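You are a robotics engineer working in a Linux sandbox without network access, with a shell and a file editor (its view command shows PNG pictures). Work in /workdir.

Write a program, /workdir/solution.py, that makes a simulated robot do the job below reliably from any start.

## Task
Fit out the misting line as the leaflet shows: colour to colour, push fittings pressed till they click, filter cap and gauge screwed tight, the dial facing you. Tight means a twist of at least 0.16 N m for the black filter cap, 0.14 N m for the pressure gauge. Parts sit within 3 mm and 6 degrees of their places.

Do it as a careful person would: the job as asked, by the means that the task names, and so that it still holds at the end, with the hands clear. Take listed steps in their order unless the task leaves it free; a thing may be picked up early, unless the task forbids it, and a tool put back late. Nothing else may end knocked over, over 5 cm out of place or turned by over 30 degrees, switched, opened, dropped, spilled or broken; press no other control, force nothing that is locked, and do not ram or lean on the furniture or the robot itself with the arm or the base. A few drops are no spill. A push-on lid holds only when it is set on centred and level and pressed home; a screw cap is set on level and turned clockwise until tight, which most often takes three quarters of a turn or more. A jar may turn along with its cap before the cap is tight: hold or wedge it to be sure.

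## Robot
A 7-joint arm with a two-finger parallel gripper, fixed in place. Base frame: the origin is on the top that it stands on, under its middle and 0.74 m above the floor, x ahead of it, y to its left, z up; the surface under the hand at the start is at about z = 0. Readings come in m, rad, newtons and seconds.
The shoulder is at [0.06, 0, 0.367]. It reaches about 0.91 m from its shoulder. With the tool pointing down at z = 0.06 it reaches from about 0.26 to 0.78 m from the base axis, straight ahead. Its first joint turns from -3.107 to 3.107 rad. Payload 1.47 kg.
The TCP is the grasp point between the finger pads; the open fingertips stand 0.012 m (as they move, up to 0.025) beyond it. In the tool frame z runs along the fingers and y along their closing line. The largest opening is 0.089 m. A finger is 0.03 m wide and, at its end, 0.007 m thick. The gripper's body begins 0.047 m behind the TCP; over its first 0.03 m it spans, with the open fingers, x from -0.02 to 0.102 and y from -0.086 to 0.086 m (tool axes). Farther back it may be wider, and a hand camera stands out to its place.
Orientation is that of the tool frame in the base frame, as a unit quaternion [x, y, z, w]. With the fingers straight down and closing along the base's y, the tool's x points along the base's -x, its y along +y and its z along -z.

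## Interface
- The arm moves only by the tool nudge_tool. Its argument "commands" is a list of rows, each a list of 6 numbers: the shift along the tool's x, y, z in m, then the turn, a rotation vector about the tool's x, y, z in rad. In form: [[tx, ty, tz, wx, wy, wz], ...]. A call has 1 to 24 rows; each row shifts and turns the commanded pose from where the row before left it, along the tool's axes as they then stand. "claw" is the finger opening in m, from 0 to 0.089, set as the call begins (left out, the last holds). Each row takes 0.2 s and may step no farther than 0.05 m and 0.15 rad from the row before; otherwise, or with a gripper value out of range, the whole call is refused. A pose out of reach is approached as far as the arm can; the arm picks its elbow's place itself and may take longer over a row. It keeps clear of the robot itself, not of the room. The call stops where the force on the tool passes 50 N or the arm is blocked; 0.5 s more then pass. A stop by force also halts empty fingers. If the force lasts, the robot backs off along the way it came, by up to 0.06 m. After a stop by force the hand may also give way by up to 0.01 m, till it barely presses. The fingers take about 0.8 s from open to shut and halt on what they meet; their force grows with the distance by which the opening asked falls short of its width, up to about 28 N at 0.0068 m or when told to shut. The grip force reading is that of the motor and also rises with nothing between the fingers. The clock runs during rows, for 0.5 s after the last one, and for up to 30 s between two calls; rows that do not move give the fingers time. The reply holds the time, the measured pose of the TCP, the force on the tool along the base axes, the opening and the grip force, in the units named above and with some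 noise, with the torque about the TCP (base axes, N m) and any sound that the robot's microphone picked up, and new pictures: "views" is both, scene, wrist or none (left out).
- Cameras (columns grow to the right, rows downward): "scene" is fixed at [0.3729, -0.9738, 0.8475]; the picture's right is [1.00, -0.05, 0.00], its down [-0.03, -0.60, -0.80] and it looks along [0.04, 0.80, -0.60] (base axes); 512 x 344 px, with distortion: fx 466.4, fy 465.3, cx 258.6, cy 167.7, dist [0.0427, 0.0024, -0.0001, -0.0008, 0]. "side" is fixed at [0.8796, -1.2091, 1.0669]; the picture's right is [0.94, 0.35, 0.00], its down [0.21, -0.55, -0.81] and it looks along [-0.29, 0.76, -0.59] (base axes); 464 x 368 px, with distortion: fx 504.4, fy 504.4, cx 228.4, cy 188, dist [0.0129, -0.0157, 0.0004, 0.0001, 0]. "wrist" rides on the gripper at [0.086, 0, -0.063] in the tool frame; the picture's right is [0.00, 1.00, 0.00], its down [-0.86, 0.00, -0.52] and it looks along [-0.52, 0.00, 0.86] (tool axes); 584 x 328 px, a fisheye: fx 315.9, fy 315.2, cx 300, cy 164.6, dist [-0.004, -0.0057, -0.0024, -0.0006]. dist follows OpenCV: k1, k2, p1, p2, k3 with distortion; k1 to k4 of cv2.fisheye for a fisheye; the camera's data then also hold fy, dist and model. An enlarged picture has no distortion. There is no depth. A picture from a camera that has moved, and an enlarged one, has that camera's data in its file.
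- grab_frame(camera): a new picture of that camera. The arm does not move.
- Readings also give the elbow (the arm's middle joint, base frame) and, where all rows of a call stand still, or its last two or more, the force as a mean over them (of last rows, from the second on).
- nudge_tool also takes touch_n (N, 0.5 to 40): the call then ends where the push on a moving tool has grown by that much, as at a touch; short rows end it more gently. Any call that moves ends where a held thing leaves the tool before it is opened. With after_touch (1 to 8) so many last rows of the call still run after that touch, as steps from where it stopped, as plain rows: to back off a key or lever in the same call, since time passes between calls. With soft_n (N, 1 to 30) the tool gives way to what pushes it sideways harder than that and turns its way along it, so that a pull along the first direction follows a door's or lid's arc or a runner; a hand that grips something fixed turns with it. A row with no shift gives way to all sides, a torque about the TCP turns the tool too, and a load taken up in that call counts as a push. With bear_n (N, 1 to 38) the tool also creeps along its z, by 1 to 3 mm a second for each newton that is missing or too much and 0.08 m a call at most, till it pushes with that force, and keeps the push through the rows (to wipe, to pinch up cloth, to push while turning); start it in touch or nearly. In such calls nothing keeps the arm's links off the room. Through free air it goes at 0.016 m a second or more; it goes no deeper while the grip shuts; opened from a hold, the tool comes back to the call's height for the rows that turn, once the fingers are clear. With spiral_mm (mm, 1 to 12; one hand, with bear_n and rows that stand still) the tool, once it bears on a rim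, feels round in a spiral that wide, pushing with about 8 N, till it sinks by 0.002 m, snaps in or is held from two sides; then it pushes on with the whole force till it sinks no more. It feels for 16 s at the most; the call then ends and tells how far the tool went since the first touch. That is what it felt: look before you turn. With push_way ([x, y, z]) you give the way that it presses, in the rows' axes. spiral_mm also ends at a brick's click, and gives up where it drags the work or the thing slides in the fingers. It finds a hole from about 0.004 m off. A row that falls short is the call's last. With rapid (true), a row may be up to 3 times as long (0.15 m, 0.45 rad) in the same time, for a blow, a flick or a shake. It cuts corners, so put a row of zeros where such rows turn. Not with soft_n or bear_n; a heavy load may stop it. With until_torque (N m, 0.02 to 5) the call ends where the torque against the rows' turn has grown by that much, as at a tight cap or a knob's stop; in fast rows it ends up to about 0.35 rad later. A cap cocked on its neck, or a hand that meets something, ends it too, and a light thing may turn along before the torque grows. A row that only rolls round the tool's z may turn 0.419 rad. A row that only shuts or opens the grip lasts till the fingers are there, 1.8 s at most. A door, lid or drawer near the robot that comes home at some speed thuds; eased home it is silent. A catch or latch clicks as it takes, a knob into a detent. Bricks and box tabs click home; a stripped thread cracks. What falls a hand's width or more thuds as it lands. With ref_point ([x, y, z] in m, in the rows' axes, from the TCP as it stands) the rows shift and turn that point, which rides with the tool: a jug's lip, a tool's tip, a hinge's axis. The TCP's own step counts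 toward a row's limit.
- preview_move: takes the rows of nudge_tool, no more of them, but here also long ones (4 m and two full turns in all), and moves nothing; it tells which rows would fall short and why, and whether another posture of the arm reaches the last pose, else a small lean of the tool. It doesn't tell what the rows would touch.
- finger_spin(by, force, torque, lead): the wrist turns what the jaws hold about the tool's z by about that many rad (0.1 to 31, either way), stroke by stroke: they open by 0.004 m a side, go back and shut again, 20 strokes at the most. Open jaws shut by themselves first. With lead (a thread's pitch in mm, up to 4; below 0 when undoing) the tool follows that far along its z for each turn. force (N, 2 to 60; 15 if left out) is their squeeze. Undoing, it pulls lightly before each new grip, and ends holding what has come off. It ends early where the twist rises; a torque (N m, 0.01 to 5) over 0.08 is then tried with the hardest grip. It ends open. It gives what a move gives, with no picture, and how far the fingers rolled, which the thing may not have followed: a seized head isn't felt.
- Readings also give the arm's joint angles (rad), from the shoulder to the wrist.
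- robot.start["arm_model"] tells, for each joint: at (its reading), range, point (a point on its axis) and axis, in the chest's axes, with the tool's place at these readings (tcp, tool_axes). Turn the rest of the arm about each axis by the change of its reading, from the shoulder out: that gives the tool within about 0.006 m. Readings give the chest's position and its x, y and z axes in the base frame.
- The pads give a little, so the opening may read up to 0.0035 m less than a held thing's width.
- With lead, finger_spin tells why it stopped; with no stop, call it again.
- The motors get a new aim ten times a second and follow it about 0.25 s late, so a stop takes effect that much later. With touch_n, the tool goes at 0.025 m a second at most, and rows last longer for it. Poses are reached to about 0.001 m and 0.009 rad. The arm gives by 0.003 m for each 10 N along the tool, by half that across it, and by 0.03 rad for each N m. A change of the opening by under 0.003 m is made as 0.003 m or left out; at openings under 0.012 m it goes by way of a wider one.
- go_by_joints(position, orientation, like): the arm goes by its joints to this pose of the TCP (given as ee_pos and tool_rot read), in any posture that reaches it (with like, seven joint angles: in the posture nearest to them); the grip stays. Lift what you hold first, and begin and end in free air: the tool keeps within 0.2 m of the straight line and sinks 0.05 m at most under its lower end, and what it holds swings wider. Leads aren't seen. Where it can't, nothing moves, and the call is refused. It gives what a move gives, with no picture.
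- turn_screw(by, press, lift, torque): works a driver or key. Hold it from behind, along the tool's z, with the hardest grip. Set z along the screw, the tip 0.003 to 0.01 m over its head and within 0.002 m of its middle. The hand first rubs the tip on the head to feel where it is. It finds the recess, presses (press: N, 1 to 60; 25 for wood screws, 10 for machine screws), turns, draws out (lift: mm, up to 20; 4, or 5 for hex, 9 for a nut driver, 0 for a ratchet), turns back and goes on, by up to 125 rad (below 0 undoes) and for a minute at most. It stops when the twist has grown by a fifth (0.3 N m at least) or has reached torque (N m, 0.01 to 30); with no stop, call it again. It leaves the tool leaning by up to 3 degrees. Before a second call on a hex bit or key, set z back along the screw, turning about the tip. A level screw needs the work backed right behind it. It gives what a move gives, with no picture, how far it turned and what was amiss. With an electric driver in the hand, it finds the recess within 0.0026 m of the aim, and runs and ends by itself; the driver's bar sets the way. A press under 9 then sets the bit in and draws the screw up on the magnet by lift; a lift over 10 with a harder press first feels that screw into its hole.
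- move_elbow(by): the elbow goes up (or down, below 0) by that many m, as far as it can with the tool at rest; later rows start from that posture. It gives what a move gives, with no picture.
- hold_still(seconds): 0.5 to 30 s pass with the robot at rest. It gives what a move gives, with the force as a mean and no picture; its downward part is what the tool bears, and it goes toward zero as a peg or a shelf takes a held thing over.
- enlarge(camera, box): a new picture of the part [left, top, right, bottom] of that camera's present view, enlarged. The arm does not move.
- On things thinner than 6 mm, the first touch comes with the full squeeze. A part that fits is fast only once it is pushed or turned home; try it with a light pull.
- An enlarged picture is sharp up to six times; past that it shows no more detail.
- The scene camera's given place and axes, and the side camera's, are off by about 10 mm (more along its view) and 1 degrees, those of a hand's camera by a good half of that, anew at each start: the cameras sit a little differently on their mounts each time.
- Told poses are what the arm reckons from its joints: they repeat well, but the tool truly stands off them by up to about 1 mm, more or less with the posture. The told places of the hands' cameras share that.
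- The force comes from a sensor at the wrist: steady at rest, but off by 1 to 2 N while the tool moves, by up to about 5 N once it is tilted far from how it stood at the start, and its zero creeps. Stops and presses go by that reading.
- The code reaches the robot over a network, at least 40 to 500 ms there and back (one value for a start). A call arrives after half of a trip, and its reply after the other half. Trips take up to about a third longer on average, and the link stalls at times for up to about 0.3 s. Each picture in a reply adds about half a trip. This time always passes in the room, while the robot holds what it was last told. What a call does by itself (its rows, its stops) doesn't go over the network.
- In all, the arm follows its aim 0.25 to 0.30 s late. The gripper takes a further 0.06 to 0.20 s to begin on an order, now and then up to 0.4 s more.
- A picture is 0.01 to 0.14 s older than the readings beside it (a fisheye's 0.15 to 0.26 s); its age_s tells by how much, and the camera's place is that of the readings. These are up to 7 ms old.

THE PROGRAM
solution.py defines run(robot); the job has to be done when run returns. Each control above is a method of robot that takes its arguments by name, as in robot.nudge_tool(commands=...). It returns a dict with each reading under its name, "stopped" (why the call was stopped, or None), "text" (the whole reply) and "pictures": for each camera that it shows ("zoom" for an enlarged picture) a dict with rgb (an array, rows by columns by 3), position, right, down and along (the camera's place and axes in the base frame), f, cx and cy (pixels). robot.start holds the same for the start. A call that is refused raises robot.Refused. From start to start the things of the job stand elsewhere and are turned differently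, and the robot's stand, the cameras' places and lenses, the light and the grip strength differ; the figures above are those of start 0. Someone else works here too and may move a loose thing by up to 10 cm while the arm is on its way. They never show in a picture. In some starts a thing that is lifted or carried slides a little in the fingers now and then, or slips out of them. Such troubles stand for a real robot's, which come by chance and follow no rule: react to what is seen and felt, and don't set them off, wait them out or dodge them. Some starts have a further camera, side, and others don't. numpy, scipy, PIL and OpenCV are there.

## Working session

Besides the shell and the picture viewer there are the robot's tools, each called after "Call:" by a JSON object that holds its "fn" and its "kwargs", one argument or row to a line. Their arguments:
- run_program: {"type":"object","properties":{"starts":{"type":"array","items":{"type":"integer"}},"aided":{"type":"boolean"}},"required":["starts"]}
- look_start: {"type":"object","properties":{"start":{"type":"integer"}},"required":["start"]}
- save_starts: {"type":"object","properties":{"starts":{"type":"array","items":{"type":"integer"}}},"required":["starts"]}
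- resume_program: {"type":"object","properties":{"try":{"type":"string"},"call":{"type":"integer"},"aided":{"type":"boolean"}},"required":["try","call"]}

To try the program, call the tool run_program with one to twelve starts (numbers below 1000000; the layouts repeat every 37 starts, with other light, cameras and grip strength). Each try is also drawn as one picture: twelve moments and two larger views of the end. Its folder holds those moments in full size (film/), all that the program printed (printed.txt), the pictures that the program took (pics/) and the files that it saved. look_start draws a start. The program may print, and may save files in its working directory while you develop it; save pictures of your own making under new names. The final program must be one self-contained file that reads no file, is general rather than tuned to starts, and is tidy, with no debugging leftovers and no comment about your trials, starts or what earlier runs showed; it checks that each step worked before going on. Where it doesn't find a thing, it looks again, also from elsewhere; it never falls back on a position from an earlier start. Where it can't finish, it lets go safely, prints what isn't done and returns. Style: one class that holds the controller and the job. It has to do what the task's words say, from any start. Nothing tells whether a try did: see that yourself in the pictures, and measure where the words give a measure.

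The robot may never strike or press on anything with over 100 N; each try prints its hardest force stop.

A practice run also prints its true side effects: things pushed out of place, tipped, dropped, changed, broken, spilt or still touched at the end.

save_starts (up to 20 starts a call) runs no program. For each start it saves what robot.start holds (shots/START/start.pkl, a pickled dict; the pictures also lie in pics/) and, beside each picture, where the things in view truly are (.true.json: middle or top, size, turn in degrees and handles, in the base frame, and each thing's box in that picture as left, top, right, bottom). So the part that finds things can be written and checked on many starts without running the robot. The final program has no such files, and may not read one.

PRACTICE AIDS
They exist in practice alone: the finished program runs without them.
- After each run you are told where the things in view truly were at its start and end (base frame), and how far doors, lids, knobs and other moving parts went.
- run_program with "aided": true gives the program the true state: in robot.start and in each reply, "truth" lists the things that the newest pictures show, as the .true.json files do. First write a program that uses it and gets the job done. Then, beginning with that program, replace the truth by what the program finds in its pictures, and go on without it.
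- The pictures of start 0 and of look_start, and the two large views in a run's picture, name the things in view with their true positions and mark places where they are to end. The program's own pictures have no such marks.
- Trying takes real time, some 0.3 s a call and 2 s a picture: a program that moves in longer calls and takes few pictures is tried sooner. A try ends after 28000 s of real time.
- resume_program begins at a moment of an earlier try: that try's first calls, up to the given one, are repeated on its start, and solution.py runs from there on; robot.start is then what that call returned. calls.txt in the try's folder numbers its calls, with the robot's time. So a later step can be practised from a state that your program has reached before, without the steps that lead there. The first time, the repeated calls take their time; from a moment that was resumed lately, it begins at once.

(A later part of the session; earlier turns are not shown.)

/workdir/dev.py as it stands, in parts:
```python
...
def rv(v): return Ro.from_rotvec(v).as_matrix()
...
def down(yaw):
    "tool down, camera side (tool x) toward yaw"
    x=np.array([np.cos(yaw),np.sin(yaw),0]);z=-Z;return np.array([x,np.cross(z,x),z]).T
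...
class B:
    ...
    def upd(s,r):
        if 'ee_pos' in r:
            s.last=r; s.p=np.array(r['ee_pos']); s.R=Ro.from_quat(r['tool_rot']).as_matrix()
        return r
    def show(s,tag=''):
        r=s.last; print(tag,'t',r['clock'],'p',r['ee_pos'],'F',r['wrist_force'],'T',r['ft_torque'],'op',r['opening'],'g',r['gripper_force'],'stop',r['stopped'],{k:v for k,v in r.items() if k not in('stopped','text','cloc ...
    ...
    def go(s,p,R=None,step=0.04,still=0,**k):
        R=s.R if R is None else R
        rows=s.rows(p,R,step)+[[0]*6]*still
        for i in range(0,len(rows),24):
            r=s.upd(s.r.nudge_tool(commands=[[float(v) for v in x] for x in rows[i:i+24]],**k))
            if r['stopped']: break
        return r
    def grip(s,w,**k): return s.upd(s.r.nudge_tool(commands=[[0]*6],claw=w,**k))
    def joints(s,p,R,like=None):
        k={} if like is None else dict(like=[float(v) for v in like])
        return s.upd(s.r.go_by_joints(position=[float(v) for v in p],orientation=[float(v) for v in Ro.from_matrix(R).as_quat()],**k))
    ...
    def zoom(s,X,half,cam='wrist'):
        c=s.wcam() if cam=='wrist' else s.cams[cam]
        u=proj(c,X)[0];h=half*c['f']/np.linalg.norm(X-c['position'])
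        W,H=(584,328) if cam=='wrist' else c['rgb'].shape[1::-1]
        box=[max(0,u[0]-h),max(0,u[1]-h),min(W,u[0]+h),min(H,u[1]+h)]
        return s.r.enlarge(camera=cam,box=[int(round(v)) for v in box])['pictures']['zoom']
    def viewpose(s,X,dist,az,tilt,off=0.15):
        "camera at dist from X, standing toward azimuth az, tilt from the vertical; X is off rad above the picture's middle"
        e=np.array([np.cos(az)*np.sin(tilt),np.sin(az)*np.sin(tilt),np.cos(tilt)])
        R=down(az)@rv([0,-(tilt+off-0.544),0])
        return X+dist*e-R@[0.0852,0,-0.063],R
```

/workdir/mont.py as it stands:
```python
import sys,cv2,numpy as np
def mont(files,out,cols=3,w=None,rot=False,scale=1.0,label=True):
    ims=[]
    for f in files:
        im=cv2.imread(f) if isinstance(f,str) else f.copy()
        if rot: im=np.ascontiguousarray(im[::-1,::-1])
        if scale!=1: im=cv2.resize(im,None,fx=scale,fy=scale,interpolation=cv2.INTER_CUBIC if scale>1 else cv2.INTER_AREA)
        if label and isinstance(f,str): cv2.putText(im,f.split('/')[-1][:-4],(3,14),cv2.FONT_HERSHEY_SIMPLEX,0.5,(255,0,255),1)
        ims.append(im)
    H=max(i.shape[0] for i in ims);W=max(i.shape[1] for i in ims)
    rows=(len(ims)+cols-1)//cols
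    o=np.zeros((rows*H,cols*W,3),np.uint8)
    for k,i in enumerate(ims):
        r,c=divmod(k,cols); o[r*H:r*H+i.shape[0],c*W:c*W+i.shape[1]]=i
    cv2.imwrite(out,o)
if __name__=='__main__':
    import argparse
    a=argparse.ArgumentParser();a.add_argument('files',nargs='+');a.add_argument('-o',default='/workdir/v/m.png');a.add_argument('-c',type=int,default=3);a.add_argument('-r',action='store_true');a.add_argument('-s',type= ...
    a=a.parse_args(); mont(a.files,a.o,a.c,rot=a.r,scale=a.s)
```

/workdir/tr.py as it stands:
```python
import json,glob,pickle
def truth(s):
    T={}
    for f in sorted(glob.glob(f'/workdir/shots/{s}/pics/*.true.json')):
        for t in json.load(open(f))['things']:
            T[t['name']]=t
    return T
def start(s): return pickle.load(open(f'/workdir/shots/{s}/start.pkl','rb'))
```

```bash
cd /workdir; cat >> dev.py <<'E'

PT=np.array([[.06,0,.367],[.06,0,.367],[.06,0,.66],[.1125,0,.66],[.035,0,1.0025],[.035,0,1.0025],[-.041,0,1.0995],[-.041,0,1.2493]])
AX=np.array([[0,0,1.],[0,1,0],[0,0,1],[0,1,0],[0,0,1],[0,1,0],[0,0,1]])
LIM=np.array([[-3.05433, 3.05433], [-2.02458, 2.05949], [-3.05433, 3.05433], [-0.05236, 3.15905], [-3.05433, 3.05433], [-1.65806, 3.10669], [-3.05433, 3.05433]])
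def fk(q):
    q=np.atleast_2d(q);n=len(q);R=np.tile(np.eye(3),(n,1,1));p=np.tile(PT[0],(n,1));P=[];A=[]
    for j in range(7):
        P.append(p);A.append(R@AX[j]);R=R@Ro.from_rotvec(q[:,j:j+1]*AX[j]).as_matrix();p=p+R@(PT[j+1]-PT[j])
    return p,R*[-1,-1,1],np.stack(P,1),np.stack(A,1)
def ik(p,R,q,it=60,pull=0.1):
    q=np.array(q,float);mid=np.array([0,0,0,1.6,0,1.2,0]);w=np.array([.1,.1,1,0,.3,0,.1])
    for i in range(it):
        t,Q,P,A=fk(q);e=np.c_[p-t,0.3*Ro.from_matrix(R@Q.transpose(0,2,1)).as_rotvec()]
        J=np.concatenate([np.cross(A,t[:,None]-P),0.3*A],2).transpose(0,2,1)
        g=(pull*w*(mid-q)+np.maximum(LIM[:,0]+.35-q,0)*.5-np.maximum(q-LIM[:,1]+.35,0)*.5)*(i<it-8)
        e2=e-(J@g[...,None])[...,0]
        d=g+(J.transpose(0,2,1)@np.linalg.solve(J@J.transpose(0,2,1)+1e-4*np.eye(6),e2[...,None]))[...,0]
        q=np.clip(q+d*np.minimum(1,.5/np.abs(d).max(1,keepdims=True).clip(1e-9)),LIM[:,0]+.05,LIM[:,1]-.05)
    return q,np.linalg.norm(e,axis=1)
def best_q(p,R,q0=None):
    a=np.arctan2(p[1],p[0]-.06)
    S=np.array([[a-q3*.7,0,q3,1.8,q5,1.2,q7] for q3 in(-.8,0,.8) for q5 in (-1.2,0,1.2) for q7 in(-2,0,2)])
    q,e=ik(p,R,S);el=fk(q)[2][:,3,2]
    c=(e>1e-3)*100-5*el+(np.maximum(LIM[:,0]+.35-q,0)+np.maximum(q-LIM[:,1]+.35,0)).sum(1)*5+.3*abs(q[:,2])+.2*abs(q[:,4])
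    if q0 is not None: c=c+.05*abs(q-q0).sum(1)
    i=c.argmin();return q[i] if e[i]<1e-3 else None
def jgo(s,p,R):
    q=best_q(p,R,np.array(s.last['joint angles']))
    if q is None: print('no ik',p); return False
    try: s.joints(p,R,q)
    except s.r.Refused as e: print('refused',e,q); return False
    print('jgo',q,np.array(s.last['joint angles'])-q,s.p-p,s.last['clock']); return True
B.jgo=jgo
E
cat > solution.py <<'E'
import sys; sys.path.insert(0,'/workdir')
from dev import *
import os,time
def run(robot):
    print(os.getcwd())
    b=B(robot); b.cams=robot.start['pictures']
    P=dict(bowl=[0.275,0.135,0.06],tap=[0.3195,0.0885,0.05],gauge=[0.366,0.0415,0.05],blue=[0.412,-0.006,0.05],yel=[0.451,-0.046,0.05],green=[0.49,-0.087,0.05],bung=[0.526,-0.123,0.05])
    P={k:np.array(v) for k,v in P.items()}
    t=time.time()
    def view(X,d,az,tilt,targets,half=0.04):
        p,R=b.viewpose(np.array(X),d,np.radians(az),tilt)
        b.go([b.p[0],b.p[1],max(b.p[2],0.3)])
        if not b.jgo(np.array([p[0],p[1],max(p[2],0.3)]),R): return
        b.go(p,R,still=2,views='wrist'); b.show(); print(p, b.last['joint angles'],time.time()-t)
        for T in targets:
            try: b.zoom(np.array(T),half)
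            except robot.Refused as e: print(e)
    view(P['tap'],0.28,45,0.05,[P['bowl'],P['tap'],P['gauge'],P['blue']])
    view(P['green'],0.26,45,0.05,[P['blue'],P['yel'],P['green'],P['bung']])
    view(P['green'],0.24,-135,0.9,[P['blue'],P['yel'],P['green'],P['bung']])
    view(P['tap'],0.28,-100,0.8,[P['bowl'],P['tap'],P['gauge'],P['blue'],[0.331,0.011,0.021]])
    view([0.625,-0.143,0.013],0.2,-100,0.1,[[0.625,-0.143,0.013],[0.591,-0.06,0.009]],0.025)
    view([0.625,-0.143,0.013],0.2,-170,0.8,[[0.625,-0.143,0.013],[0.591,-0.06,0.009]],0.025)
    view([0.429, -0.239, 0.013],0.2,-60,0.9,[[0.429, -0.239, 0.013]],0.025)
    b.go(b.p+[0,0,0.15])
    for yaw in [0,-1.57]:
        b.jgo(np.array([0.42,-0.3,0.4]),down(yaw))
        for w in [0.089,0.026]:
            b.grip(w)
            b.zoom(b.p+[0,0,0.08],0.14,'scene')
            robot.grab_frame(camera='wrist')
    b.grip(0,views='wrist')
    b.zoom(b.p+[0,0,0.03],0.07,'scene')
E
```

```text
(no output)
```

Call:
{"fn": "run_program", "kwargs": {
  "starts": [0],
  "aided": true
}}

```text
start 0: the program ran to its end; ended at 58 s after 60 calls; force stops 0; side effects: none; picture: runs/008_start0/film.png
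truly, at the start (base frame, m): filter screen middle [0.322, 0.163, 0.033], turned -127.0 degrees; black filter cap middle [0.311, 0.347, 0.016], turned 86.0 degrees; pressure gauge middle [0.331, 0.011, 0.021], turned -148.0 degrees; red tap knob middle [0.452, 0.231, 0.013], turned -164.0 degrees; white bung middle [0.333, 0.232, 0.013], turned 130.0 degrees; blue riser middle [0.443, 0.13, 0.046], turned -43.0 degrees; yellow riser middle [0.48, 0.096, 0.056], turned -43.0 degrees; green riser middle [0.407, 0.164, 0.066], turned -43.0 degrees; blue check valve middle [0.429, -0.239, 0.013], turned 124.0 degrees; yellow check valve middle [0.625, -0.143, 0.013], turned -10.0 degrees; green check valve middle [0.545, -0.236, 0.013], turned -113.0 degrees; blue mist nozzle middle [0.591, -0.06, 0.009], turned -174.0 degrees; yellow mist nozzle middle [0.71, 0.003, 0.009], turned 9.0 degrees; green mist nozzle middle [0.661, -0.053, 0.009], turned 119.0 degrees; riser holder middle [0.473, 0.103, 0.011], turned -43.0 degrees; misting leaflet middle [0.612, 0.272, 0.133], turned -45.0 degrees
truly, at the end (base frame, m): filter screen middle [0.322, 0.163, 0.033], turned -127.0 degrees; black filter cap middle [0.311, 0.347, 0.016], turned 86.0 degrees; pressure gauge middle [0.331, 0.011, 0.021], turned -148.0 degrees; red tap knob middle [0.452, 0.231, 0.013], turned -164.0 degrees; white bung middle [0.333, 0.232, 0.013], turned 130.0 degrees; blue riser middle [0.443, 0.13, 0.046], turned -43.0 degrees; yellow riser middle [0.48, 0.096, 0.056], turned -43.0 degrees; green riser middle [0.407, 0.164, 0.066], turned -43.0 degrees; blue check valve middle [0.429, -0.239, 0.013], turned 124.0 degrees; yellow check valve middle [0.625, -0.143, 0.013], turned -10.0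 degrees; green check valve middle [0.545, -0.236, 0.013], turned -113.0 degrees; blue mist nozzle middle [0.591, -0.06, 0.009], turned -174.0 degrees; yellow mist nozzle middle [0.71, 0.003, 0.009], turned 9.0 degrees; green mist nozzle middle [0.661, -0.053, 0.009], turned 119.0 degrees
] [-0.0006  0.0009  0.0004] 9.4
 t 11.7 p [0.4579, -0.1196, 0.2217] F [-0.2, -0.2, 0.4] T [0.02, 0.0, 0.01] op 0.0889 g 0.1 stop None {'mean force': [0.08, -0.32, 0.29]}
[ 0.4575 -0.1195  0.2216] [-0.344, -0.077, -0.061, 2.505, 0.534, 0.653, -1.602] 9.125914096832275
jgo [-0.5963 -0.2648 -0.008   2.4695  0.6282  0.9409  1.3729] [-0.0177  0.0048  0.015  -0.0035  0.0058  0.0071 -0.0009] [ 0.     -0.0001 -0.0004] 17.4
 t 19.1 p [0.4316, -0.1459, 0.1855] F [0.0, -0.1, 0.2] T [0.0, 0.02, 0.01] op 0.0889 g 0.0 stop None {'mean force': [0.27, -0.42, -0.13]}
[ 0.4314 -0.1456  0.1854] [-0.555, -0.003, 0.005, 2.557, 0.881, 0.654, 1.072] 15.132233381271362
jgo [-0.3819 -0.7846 -0.0092  2.79    0.4114  1.2536  1.204 ] [-0.0071 -0.0044  0.0042  0.003   0.0036 -0.0006 -0.003 ] [-0.0001 -0.0002 -0.0001] 22.4
 t 23.9 p [0.3019, -0.0072, 0.2215] F [-0.2, 0.1, 0.3] T [-0.01, -0.02, -0.01] op 0.0889 g 0.1 stop None {'mean force': [0.39, -0.19, -0.27]}
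[ 0.3025 -0.0077  0.2208] [-0.351, -0.632, 0.007, 2.937, 0.49, 0.972, 1.091] 20.285194396972656
jgo [-0.045   0.417  -0.0259  1.5843 -0.3044  1.1889  1.7977] [ 0.026   0.005  -0.0301 -0.0033  0.0144  0.0001 -0.0087] [ 0.0006  0.0006 -0.0011] 28.0
 t 30.0 p [0.6323, -0.1016, 0.1287] F [0.2, 0.0, -0.4] T [-0.02, 0.02, -0.01] op 0.0889 g 0.1 stop None {'mean force': [0.32, 0.0, -0.66]}
[ 0.6325 -0.1003  0.127 ] [-0.009, 0.656, -0.093, 1.731, -0.328, 0.812, 1.897] 26.39126467704773
jgo [-0.325   0.0718  0.0023  2.1642  0.3544  0.5732  2.3776] [ 0.021   0.0002 -0.0213 -0.0022 -0.0004  0.0048  0.0044] [-0.0004 -0.0002  0.0004] 33.9
 t 35.9 p [0.5863, -0.1502, 0.1278] F [0.1, -0.1, 0.1] T [0.02, 0.04, 0.01] op 0.0889 g 0.1 stop None {'mean force': [0.27, -0.36, 0.14]}
[ 0.5853 -0.15    0.1281] [-0.442, 0.456, 0.194, 2.213, 0.688, 0.14, 2.014] 31.02062749862671
jgo [-0.7056  0.4822 -0.003   1.458   0.1641  1.6816  0.3168] [ 0.0166 -0.0042 -0.018   0.006   0.0049 -0.0056 -0.0048] [ 0.0003  0.0001 -0.0002] 41.1
 t 43.1 p [0.4548, -0.2825, 0.1232] F [-0.3, 0.2, 0.1] T [-0.03, -0.04, -0.01] op 0.0889 g 0.0 stop None {'mean force': [0.04, 0.05, -0.48]}
[ 0.4548 -0.2837  0.1235] [-0.705, 0.705, 0.005, 1.632, 0.173, 1.293, 0.258] 36.027934551239014
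jgo [-0.6985 -0.0365  0.0037  1.8723  0.0001  1.3058 -0.6948] [-0.0415 -0.0005  0.0413  0.0007 -0.0001  0.0002 -0.0012] [0.     0.0001 0.    ] 46.7
jgo [-0.692  -0.0365 -0.0027  1.8723 -0.0001  1.3058  0.8753] [-0.045   0.0015  0.0427  0.0007  0.0021  0.0012 -0.0043] [-0.0002  0.     -0.0003] 52.3
```

```bash
cd /workdir; cat runs/008_start0/printed.txt; ls runs/008_start0/pics/*.png | xargs -n1 basename | tr '\n' ' '
```

```text
/workdir/runs/008_start0
jgo [ 0.0555 -1.2131 -0.0144  3.0174  0.243   1.0906 -0.8225] [ 0.0125 -0.0029 -0.0116  0.0016 -0.014  -0.0016  0.0145] [-0.0002 -0.     -0.0001] 3.5
 t 4.9 p [0.2879, 0.0568, 0.2416] F [0.1, -0.1, 0.3] T [0.0, 0.03, 0.0] op 0.0889 g 0.0 stop None {'mean force': [0.33, 0.25, 0.11]}
[0.2877 0.0567 0.2416] [0.005, -1.157, 0.091, 3.161, 0.396, 0.911, -0.942] 3.2556793689727783
jgo [-0.3982 -0.2299 -0.0329  2.416   0.4144  0.8755 -1.4712] [ 0.0182 -0.0061 -0.0161  0.005  -0.0024 -0.0045  0.0012] [-0.0006  0.0009  0.0004] 9.4
 t 11.7 p [0.4579, -0.1196, 0.2217] F [-0.2, -0.2, 0.4] T [0.02, 0.0, 0.01] op 0.0889 g 0.1 stop None {'mean force': [0.08, -0.32, 0.29]}
[ 0.4575 -0.1195  0.2216] [-0.344, -0.077, -0.061, 2.505, 0.534, 0.653, -1.602] 9.125914096832275
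jgo [-0.5963 -0.2648 -0.008   2.4695  0.6282  0.9409  1.3729] [-0.0177  0.0048  0.015  -0.0035  0.0058  0.0071 -0.0009] [ 0.     -0.0001 -0.0004] 17.4
 t 19.1 p [0.4316, -0.1459, 0.1855] F [0.0, -0.1, 0.2] T [0.0, 0.02, 0.01] op 0.0889 g 0.0 stop None {'mean force': [0.27, -0.42, -0.13]}
[ 0.4314 -0.1456  0.1854] [-0.555, -0.003, 0.005, 2.557, 0.881, 0.654, 1.072] 15.132233381271362
jgo [-0.3819 -0.7846 -0.0092  2.79    0.4114  1.2536  1.204 ] [-0.0071 -0.0044  0.0042  0.003   0.0036 -0.0006 -0.003 ] [-0.0001 -0.0002 -0.0001] 22.4
 t 23.9 p [0.3019, -0.0072, 0.2215] F [-0.2, 0.1, 0.3] T [-0.01, -0.02, -0.01] op 0.0889 g 0.1 stop None {'mean force': [0.39, -0.19, -0.27]}
[ 0.3025 -0.0077  0.2208] [-0.351, -0.632, 0.007, 2.937, 0.49, 0.972, 1.091] 20.285194396972656
jgo [-0.045   0.417  -0.0259  1.5843 -0.3044  1.1889  1.7977] [ 0.026   0.005  -0.0301 -0.0033  0.0144  0.0001 -0.0087] [ 0.0006  0.0006 -0.0011] 28.0
 t 30.0 p [0.6323, -0.1016, 0.1287] F [0.2, 0.0, -0.4] T [-0.02, 0.02, -0.01] op 0.0889 g 0.1 stop None {'mean force': [0.32, 0.0, -0.66]}
[ 0.6325 -0.1003  0.127 ] [-0.009, 0.656, -0.093, 1.731, -0.328, 0.812, 1.897] 26.39126467704773
jgo [-0.325   0.0718  0.0023  2.1642  0.3544  0.5732  2.3776] [ 0.021   0.0002 -0.0213 -0.0022 -0.0004  0.0048  0.0044] [-0.0004 -0.0002  0.0004] 33.9
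 t 35.9 p [0.5863, -0.1502, 0.1278] F [0.1, -0.1, 0.1] T [0.02, 0.04, 0.01] op 0.0889 g 0.1 stop None {'mean force': [0.27, -0.36, 0.14]}
[ 0.5853 -0.15    0.1281] [-0.442, 0.456, 0.194, 2.213, 0.688, 0.14, 2.014] 31.02062749862671
jgo [-0.7056  0.4822 -0.003   1.458   0.1641  1.6816  0.3168] [ 0.0166 -0.0042 -0.018   0.006   0.0049 -0.0056 -0.0048] [ 0.0003  0.0001 -0.0002] 41.1
 t 43.1 p [0.4548, -0.2825, 0.1232] F [-0.3, 0.2, 0.1] T [-0.03, -0.04, -0.01] op 0.0889 g 0.0 stop None {'mean force': [0.04, 0.05, -0.48]}
[ 0.4548 -0.2837  0.1235] [-0.705, 0.705, 0.005, 1.632, 0.173, 1.293, 0.258] 36.027934551239014
jgo [-0.6985 -0.0365  0.0037  1.8723  0.0001  1.3058 -0.6948] [-0.0415 -0.0005  0.0413  0.0007 -0.0001  0.0002 -0.0012] [0.     0.0001 0.    ] 46.7
jgo [-0.692  -0.0365 -0.0027  1.8723 -0.0001  1.3058  0.8753] [-0.045   0.0015  0.0427  0.0007  0.0021  0.0012 -0.0043] [-0.0002  0.     -0.0003] 52.3
000_scene.png 000_side.png 000_wrist.png 003_wrist.png 004_zoom.png 006_zoom.png 007_zoom.png 008_zoom.png 011_wrist.png 013_zoom.png 014_zoom.png 015_zoom.png 016_zoom.png 020_wrist.png 021_zoom.png 022_zoom.png 023_zoom.png 024_zoom.png 028_wrist.png 029_zoom.png 030_zoom.png 031_zoom.png 032_zoom.png 033_zoom.png 037_wrist.png 038_zoom.png 039_zoom.png 043_wrist.png 044_zoom.png 045_zoom.png 049_wrist.png 050_zoom.png 055_zoom.png 056_wrist.png 058_zoom.png 059_wrist.png 063_zoom.png 064_wrist.png 066_zoom.png 067_wrist.png 068_wrist.png 070_zoom.png 
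```

```bash
cd /workdir/runs/008_start0/pics; python3 /workdir/mont.py 004_zoom.png 006_zoom.png 014_zoom.png 029_zoom.png 030_zoom.png 033_zoom.png 038_zoom.png 039_zoom.png 050_zoom.png -o /workdir/v/a.png -r;  python3 /workdir/mont.py 055_zoom.png 058_zoom.png 063_zoom.png 066_zoom.png 070_zoom.png 064_wrist.png 067_wrist.png 068_wrist.png 024_zoom.png -o /workdir/v/b.png
```

```text
(no output)
```

View /workdir/v/a.png

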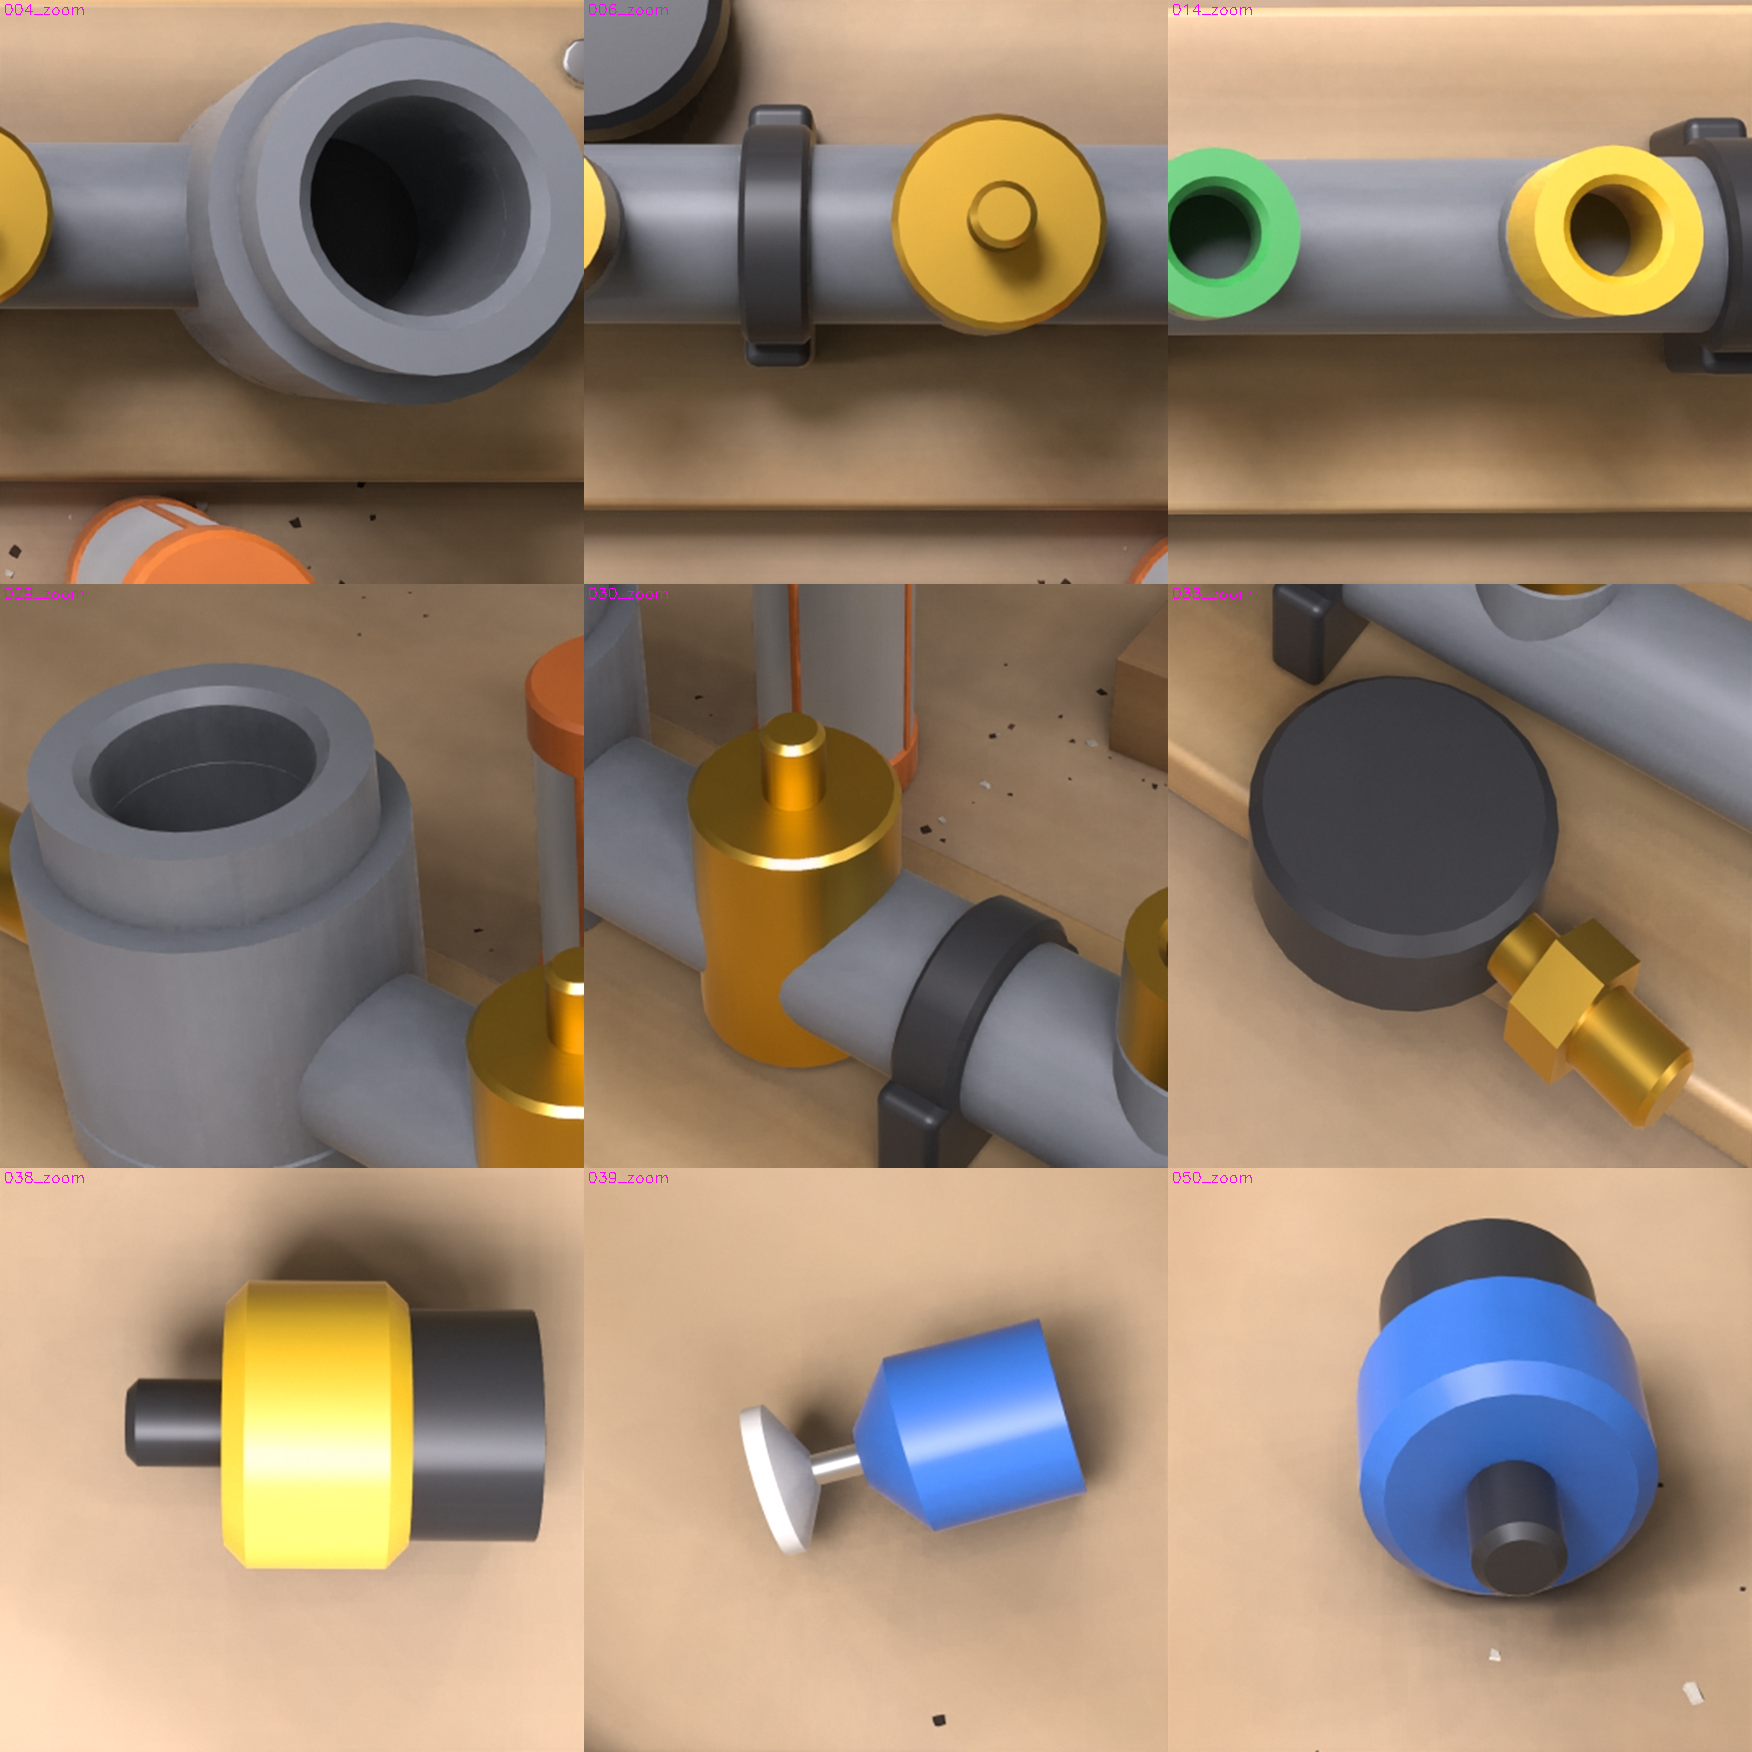

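View /workdir/v/b.png

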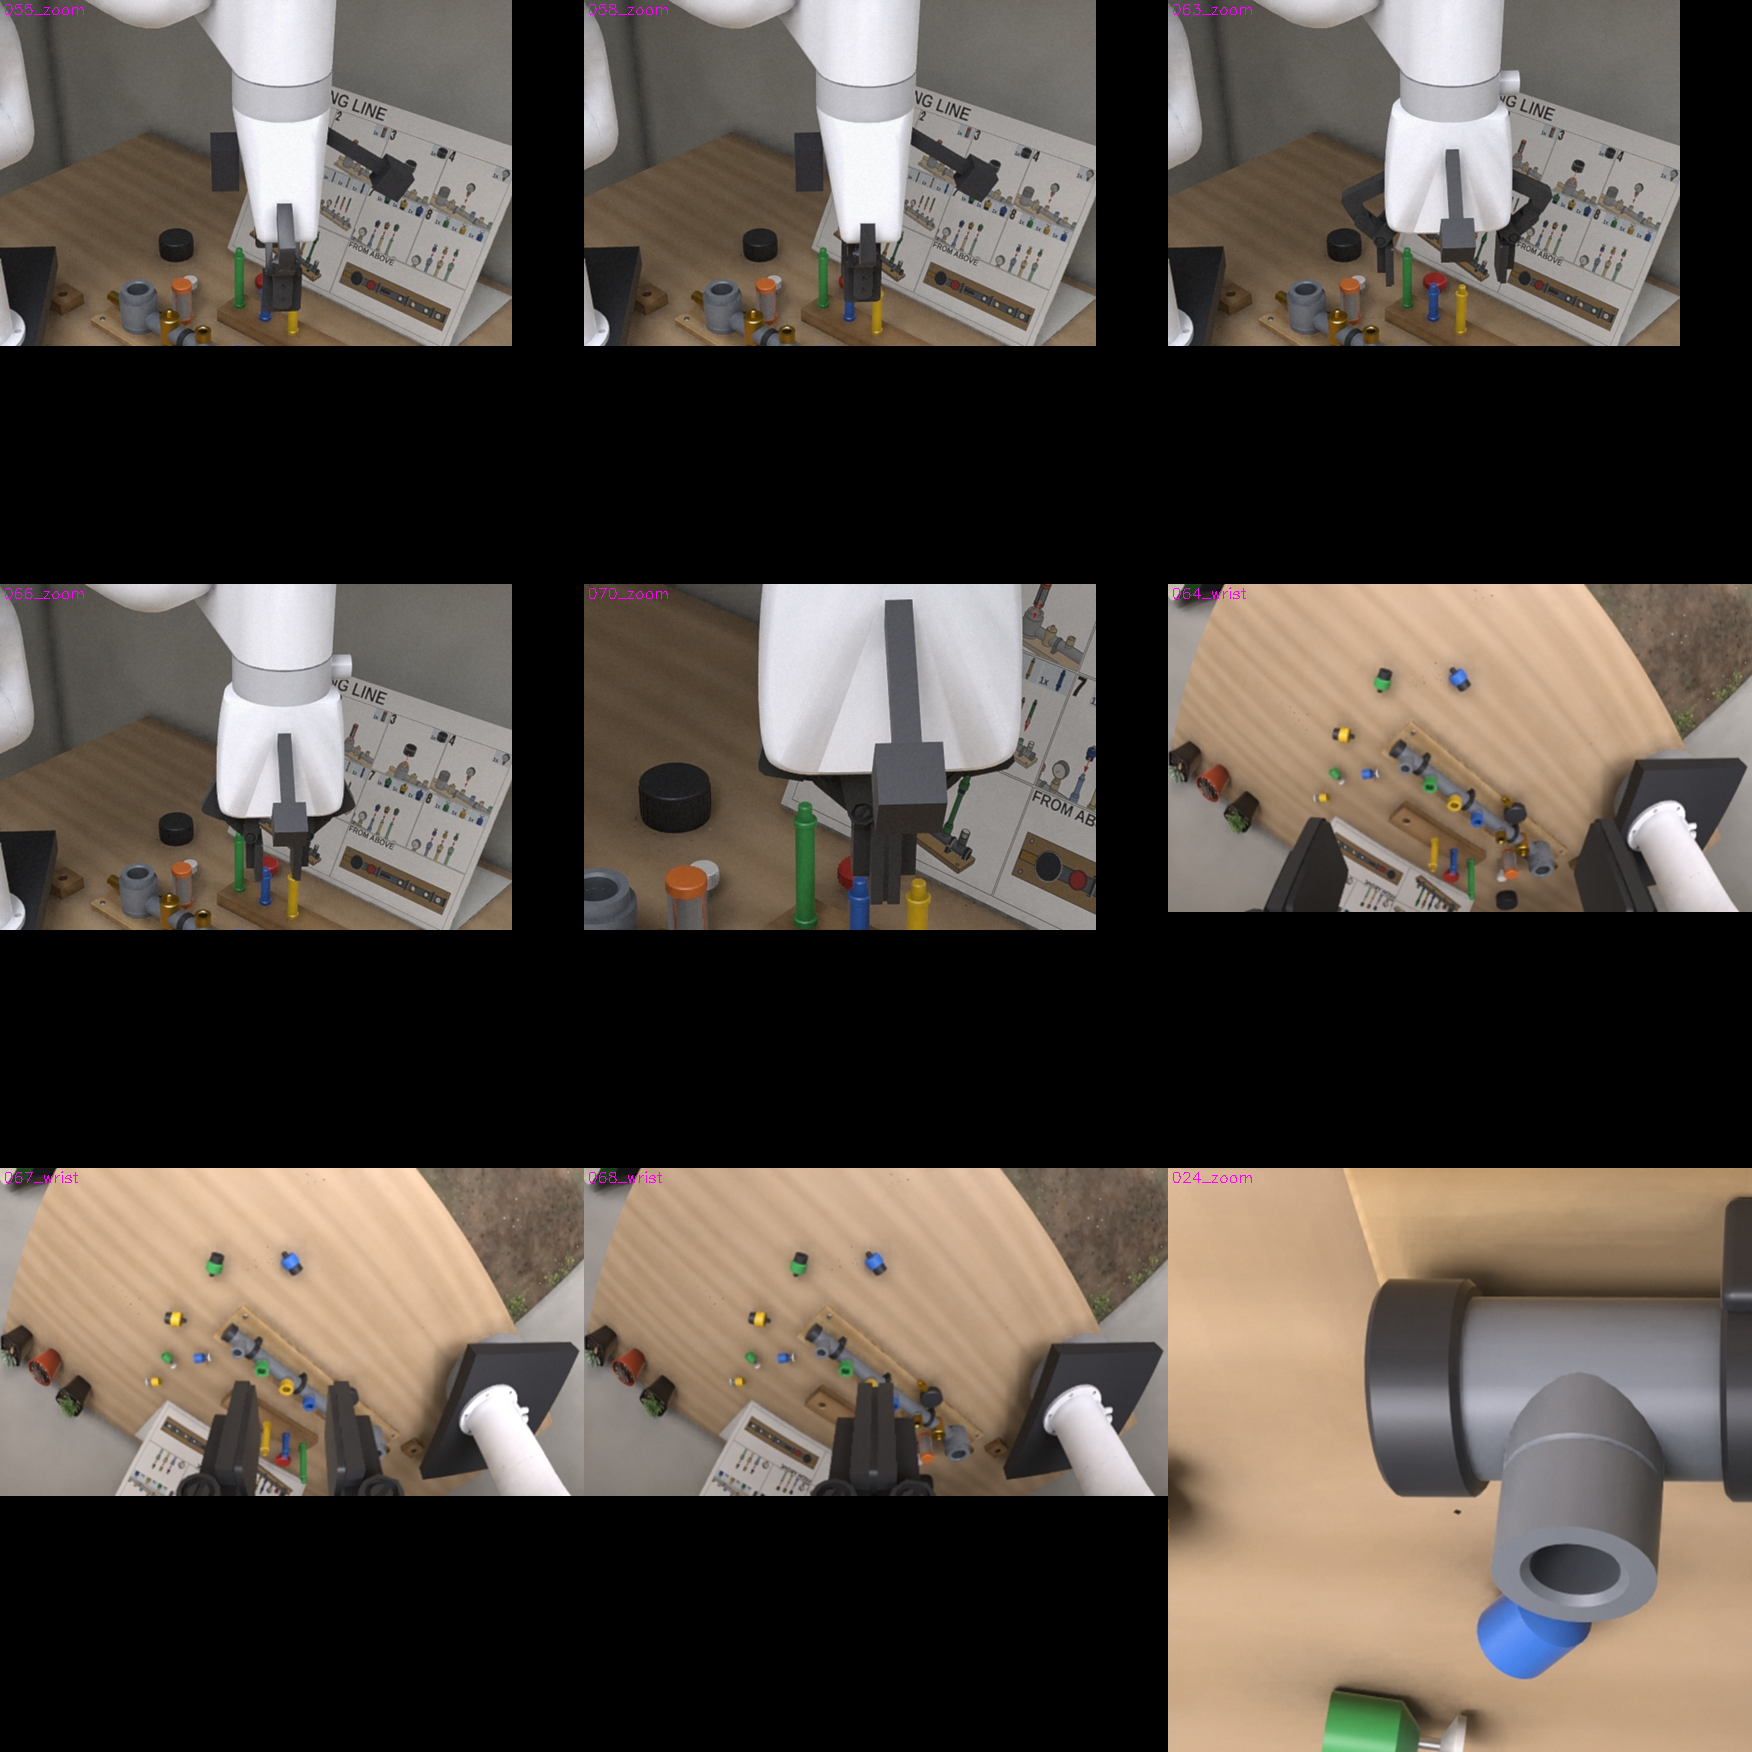

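```bash
cd /workdir; python3 -c "
from tr import *
from dev import *
for s in range(0,12):
    d=start(s);w=d['pictures']['wrist'];R=Ro.from_quat(d['tool_rot']).as_matrix()
    print(d['tool_rot'],R.T@(w['position']-d['ee_pos']),R.T@w['along'],w['f'],w['cx'],w['cy'])
"
cat > solution.py <<'E'
import sys; sys.path.insert(0,'/workdir')
from dev import *
def run(robot):
    b=B(robot); b.cams=robot.start['pictures']
    def view(X,d,az,tilt,targets):
        p,R=b.viewpose(np.array(X),d,np.radians(az),tilt,0.25)
        b.go([b.p[0],b.p[1],max(b.p[2],0.3)])
        if not b.jgo(np.array([p[0],p[1],max(p[2],0.3)]),R): return
        b.go(p,R,still=2,views='wrist'); b.show(); print(b.last['tool_rot'])
        for T,h in targets:
            try: b.zoom(np.array(T),h)
            except robot.Refused as e: print(e)
    S=[0.322,0.163,0.033];C=[0.311,0.347,0.016];K=[0.452,0.231,0.013];G=[0.333,0.232,0.013]
    view([0.36,0.25,0.02],0.3,130,1.05,[(C,0.04),(K,0.025),(G,0.02),(S,0.045),([0.407,0.164,0.07],0.07),([0.407,0.164,0.11],0.025),([0.275,0.135,0.05],0.06)])
    view([0.36,0.25,0.02],0.3,120,0.3,[(C,0.04),(K,0.025),(G,0.02),(S,0.045),([0.407,0.164,0.07],0.07),([0.275,0.135,0.05],0.06),([0.18,0.24,0.01],0.06)])
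    view([0.48,0.096,0.06],0.3,-60,1.0,[([0.48,0.096,0.06],0.06),([0.443,0.13,0.05],0.05),([0.531,0.049,0.02],0.04),(K,0.025)])
    view([0.545,-0.236,0.013],0.22,-113+90,0.9,[([0.545,-0.236,0.013],0.025),([0.625,-0.143,0.013],0.025),([0.429,-0.239,0.013],0.025)])
    view([0.661,-0.053,0.009],0.22,-150,0.9,[([0.661,-0.053,0.009],0.022),([0.71,0.003,0.009],0.022),([0.591,-0.06,0.009],0.022)])
    b.go([b.p[0],b.p[1],0.3])
    # finger tips against the table
    for w,tilt in [(0.089,0),(0.056,0),(0.026,0),(0,0),(0.026,0.785),(0.026,-0.3)]:
        R=down(1.2)@rv([0,-tilt,0])@np.eye(3)
        R=down(-1.5)@rv([0,tilt,0])
        b.grip(w)
        b.jgo(np.array([0.42,-0.38,0.1]),R)
        b.go([0.42,-0.38,0.04],still=2); b.show()
        b.go([0.42,-0.38,0.0],step=0.002,touch_n=3); b.show(f'touch {w} {tilt}')
        b.upd(robot.nudge_tool(commands=[[0]*6]*3)); b.show('rest')
        if w==0:
            for k in range(4):
                b.upd(robot.nudge_tool(commands=[[0,0,0.002,0,0,0]]+[[0]*6]*3)); b.show('push')
        b.go([0.42,-0.38,0.1],still=2); b.show()
E
```

```text
[0.0, 1.0, 0.0, 0.0] [ 0.0852 -0.0002 -0.063 ] [-0.5177 -0.0001  0.8556] 315.9 300.0 164.6
[-0.002, 1.0, -0.002, -0.001] [ 0.0856 -0.0002 -0.0627] [-0.5168  0.0006  0.8562] 315.9 300.0 164.6
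[0.0, 1.0, 0.0, 0.0] [ 0.0855 -0.0003 -0.0628] [-0.5166 -0.0001  0.8562] 315.9 300.0 164.6
[-0.002, 1.0, -0.001, 0.001] [ 0.0856 -0.0001 -0.0628] [-0.5166 -0.0008  0.8562] 315.9 300.0 164.6
[0.0, 1.0, -0.001, 0.0] [ 0.0853 -0.0005 -0.0627] [-0.5185  0.0021  0.8551] 315.9 300.0 164.6
[-0.001, 1.0, 0.001, -0.001] [ 0.0856 -0.0002 -0.0627] [-0.5169  0.0007  0.8561] 315.9 300.0 164.6
[0.0, 1.0, 0.0, 0.0] [ 0.0856 -0.0002 -0.0628] [-0.5167  0.0009  0.8562] 315.9 300.0 164.6
[0.0, 1.0, 0.002, 0.001] [ 0.0857 -0.0003 -0.0624] [-0.5173 -0.0002  0.8557] 315.9 300.0 164.6
[0.0, 1.0, 0.0, 0.0] [ 0.0853 -0.0004 -0.0625] [-0.517  -0.0019  0.856 ] 315.9 300.0 164.6
[0.001, 1.0, 0.0, 0.0] [ 0.0853 -0.0005 -0.0627] [-0.5193  0.0013  0.8546] 315.9 300.0 164.6
[0.0, 1.0, 0.0, 0.0] [ 0.0855 -0.0005 -0.063 ] [-0.516   0.0006  0.8566] 315.9 300.0 164.6
[0.0, 1.0, 0.0, 0.0] [ 0.0853 -0.0003 -0.0625] [-0.5173 -0.0001  0.8558] 315.9 300.0 164.6
```

Call:
{"fn": "run_program", "kwargs": {
  "starts": [0],
  "aided": true
}}

```text
start 0: the program ran to its end; ended at 92 s after 75 calls; force stops 0; side effects: none; picture: runs/009_start0/film.png
truly, at the start (base frame, m): filter screen middle [0.322, 0.163, 0.033], turned -127.0 degrees; black filter cap middle [0.311, 0.347, 0.016], turned 86.0 degrees; pressure gauge middle [0.331, 0.011, 0.021], turned -148.0 degrees; red tap knob middle [0.452, 0.231, 0.013], turned -164.0 degrees; white bung middle [0.333, 0.232, 0.013], turned 130.0 degrees; blue riser middle [0.443, 0.13, 0.046], turned -43.0 degrees; yellow riser middle [0.48, 0.096, 0.056], turned -43.0 degrees; green riser middle [0.407, 0.164, 0.066], turned -43.0 degrees; blue check valve middle [0.429, -0.239, 0.013], turned 124.0 degrees; yellow check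 valve middle [0.625, -0.143, 0.013], turned -10.0 degrees; green check valve middle [0.545, -0.236, 0.013], turned -113.0 degrees; blue mist nozzle middle [0.591, -0.06, 0.009], turned -174.0 degrees; yellow mist nozzle middle [0.71, 0.003, 0.009], turned 9.0 degrees; green mist nozzle middle [0.661, -0.053, 0.009], turned 119.0 degrees; riser holder middle [0.473, 0.103, 0.011], turned -43.0 degrees; misting leaflet middle [0.612, 0.272, 0.133], turned -45.0 degrees
truly, at the end (base frame, m): filter screen middle [0.322, 0.163, 0.033], turned -127.0 degrees; black filter cap middle [0.311, 0.347, 0.016], turned 86.0 degrees; pressure gauge middle [0.331, 0.011, 0.021], turned -148.0 degrees; red tap knob middle [0.452, 0.231, 0.013], turned -164.0 degrees; white bung middle [0.333, 0.232, 0.013], turned 130.0 degrees; blue riser middle [0.443, 0.13, 0.046], turned -43.0 degrees; yellow riser middle [0.48, 0.096, 0.056], turned -43.0 degrees; green riser middle [0.407, 0.164, 0.066], turned -43.0 degrees; blue check valve middle [0.429, -0.239, 0.013], turned 124.0 degrees; yellow check valve middle [0.625, -0.143, 0.013], turned -10.0 degrees; green check valve middle [0.545, -0.236, 0.013], turned -113.0 degrees; blue mist nozzle middle [0.591, -0.06, 0.009], turned -174.0 degrees; yellow mist nozzle middle [0.71, 0.003, 0.009], turned 9.0 degrees; green mist nozzle middle [0.661, -0.053, 0.009], turned 119.0 degrees
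42] F [-3.3, 3.4, 9.1] T [0.09, 0.05, 0.03] op 0.0 g 23.1 stop None {'mean force': [-3.18, 3.4, 9.09]}
push t 67.8 p [0.4213, -0.3801, 0.0242] F [-4.8, 5.0, 13.6] T [0.13, 0.1, 0.02] op 0.0 g 22.8 stop None {'mean force': [-4.79, 5.09, 13.62]}
push t 69.3 p [0.4213, -0.3801, 0.0242] F [-6.4, 6.8, 18.2] T [0.14, 0.12, 0.02] op 0.0 g 23.1 stop None {'mean force': [-6.36, 6.79, 18.06]}
 t 70.7 p [0.42, -0.3799, 0.0918] F [0.1, -0.1, -0.2] T [0.01, 0.02, 0.0] op 0.0 g 22.4 stop None {'mean force': [-0.09, 0.16, 0.36]}
jgo [-0.685   0.501  -0.0032  2.214  -1.8552  0.5625  2.5457] [ 0.008   0.002  -0.0088 -0.001   0.0012 -0.0035  0.0003] [ 0.0003  0.0001 -0.0005] 74.9
 t 76.4 p [0.4199, -0.3801, 0.04] F [0.1, 0.0, -0.4] T [-0.04, 0.01, -0.01] op 0.026 g 0.1 stop None {'mean force': [0.11, -0.2, -0.84]}
touch 0.026 0.785 t 78.8 p [0.4198, -0.3802, 0.0282] F [0.2, 0.3, 0.0] T [-0.05, 0.01, -0.03] op 0.026 g 0.0 stop stopped in row 9: the force on the tool changed by as much as was asked; the commanded pose now lies on the row's line, as far along as the tool got {'stopped in row 9': "the force on the tool changed by as much as was asked; the commanded pose now lies on the row's line, as far along as the tool got"}
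rest t 80.0 p [0.4198, -0.3803, 0.0282] F [0.3, 0.2, -0.3] T [-0.06, 0.02, -0.02] op 0.026 g 0.1 stop None {'mean force': [0.32, 0.21, -0.25]}
 t 81.5 p [0.4197, -0.3797, 0.0998] F [0.0, -0.1, -0.4] T [-0.01, 0.0, 0.0] op 0.026 g 0.0 stop None {'mean force': [-0.05, 0.14, -0.06]}
jgo [-0.8777  0.6784  0.001   1.7436  0.209   0.9759  0.4834] [ 0.0187  0.0036 -0.02   -0.0056  0.013   0.0051 -0.0084] [ 0.0002  0.0001 -0.0006] 85.5
 t 87.0 p [0.4199, -0.38, 0.0406] F [-0.2, 0.0, 0.2] T [-0.02, -0.01, -0.02] op 0.026 g 0.1 stop None {'mean force': [-0.07, -0.1, -0.16]}
touch 0.026 -0.3 t 89.3 p [0.4202, -0.3802, 0.0281] F [-0.2, 0.1, 0.8] T [-0.01, -0.02, -0.01] op 0.026 g 0.2 stop stopped in row 8: the force on the tool changed by as much as was asked; the commanded pose now lies on the row's line, as far along as the tool got {'stopped in row 8': "the force on the tool changed by as much as was asked; the commanded pose now lies on the row's line, as far along as the tool got"}
rest t 90.5 p [0.4202, -0.3802, 0.0281] F [-0.3, 0.1, 0.6] T [-0.01, -0.02, -0.01] op 0.026 g 0.1 stop None {'mean force': [-0.25, 0.08, 0.62]}
 t 92.0 p [0.4199, -0.3796, 0.0997] F [-0.1, -0.2, 0.2] T [0.02, -0.02, -0.02] op 0.026 g 0.1 stop None {'mean force': [-0.37, 0.25, 0.44]}
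```

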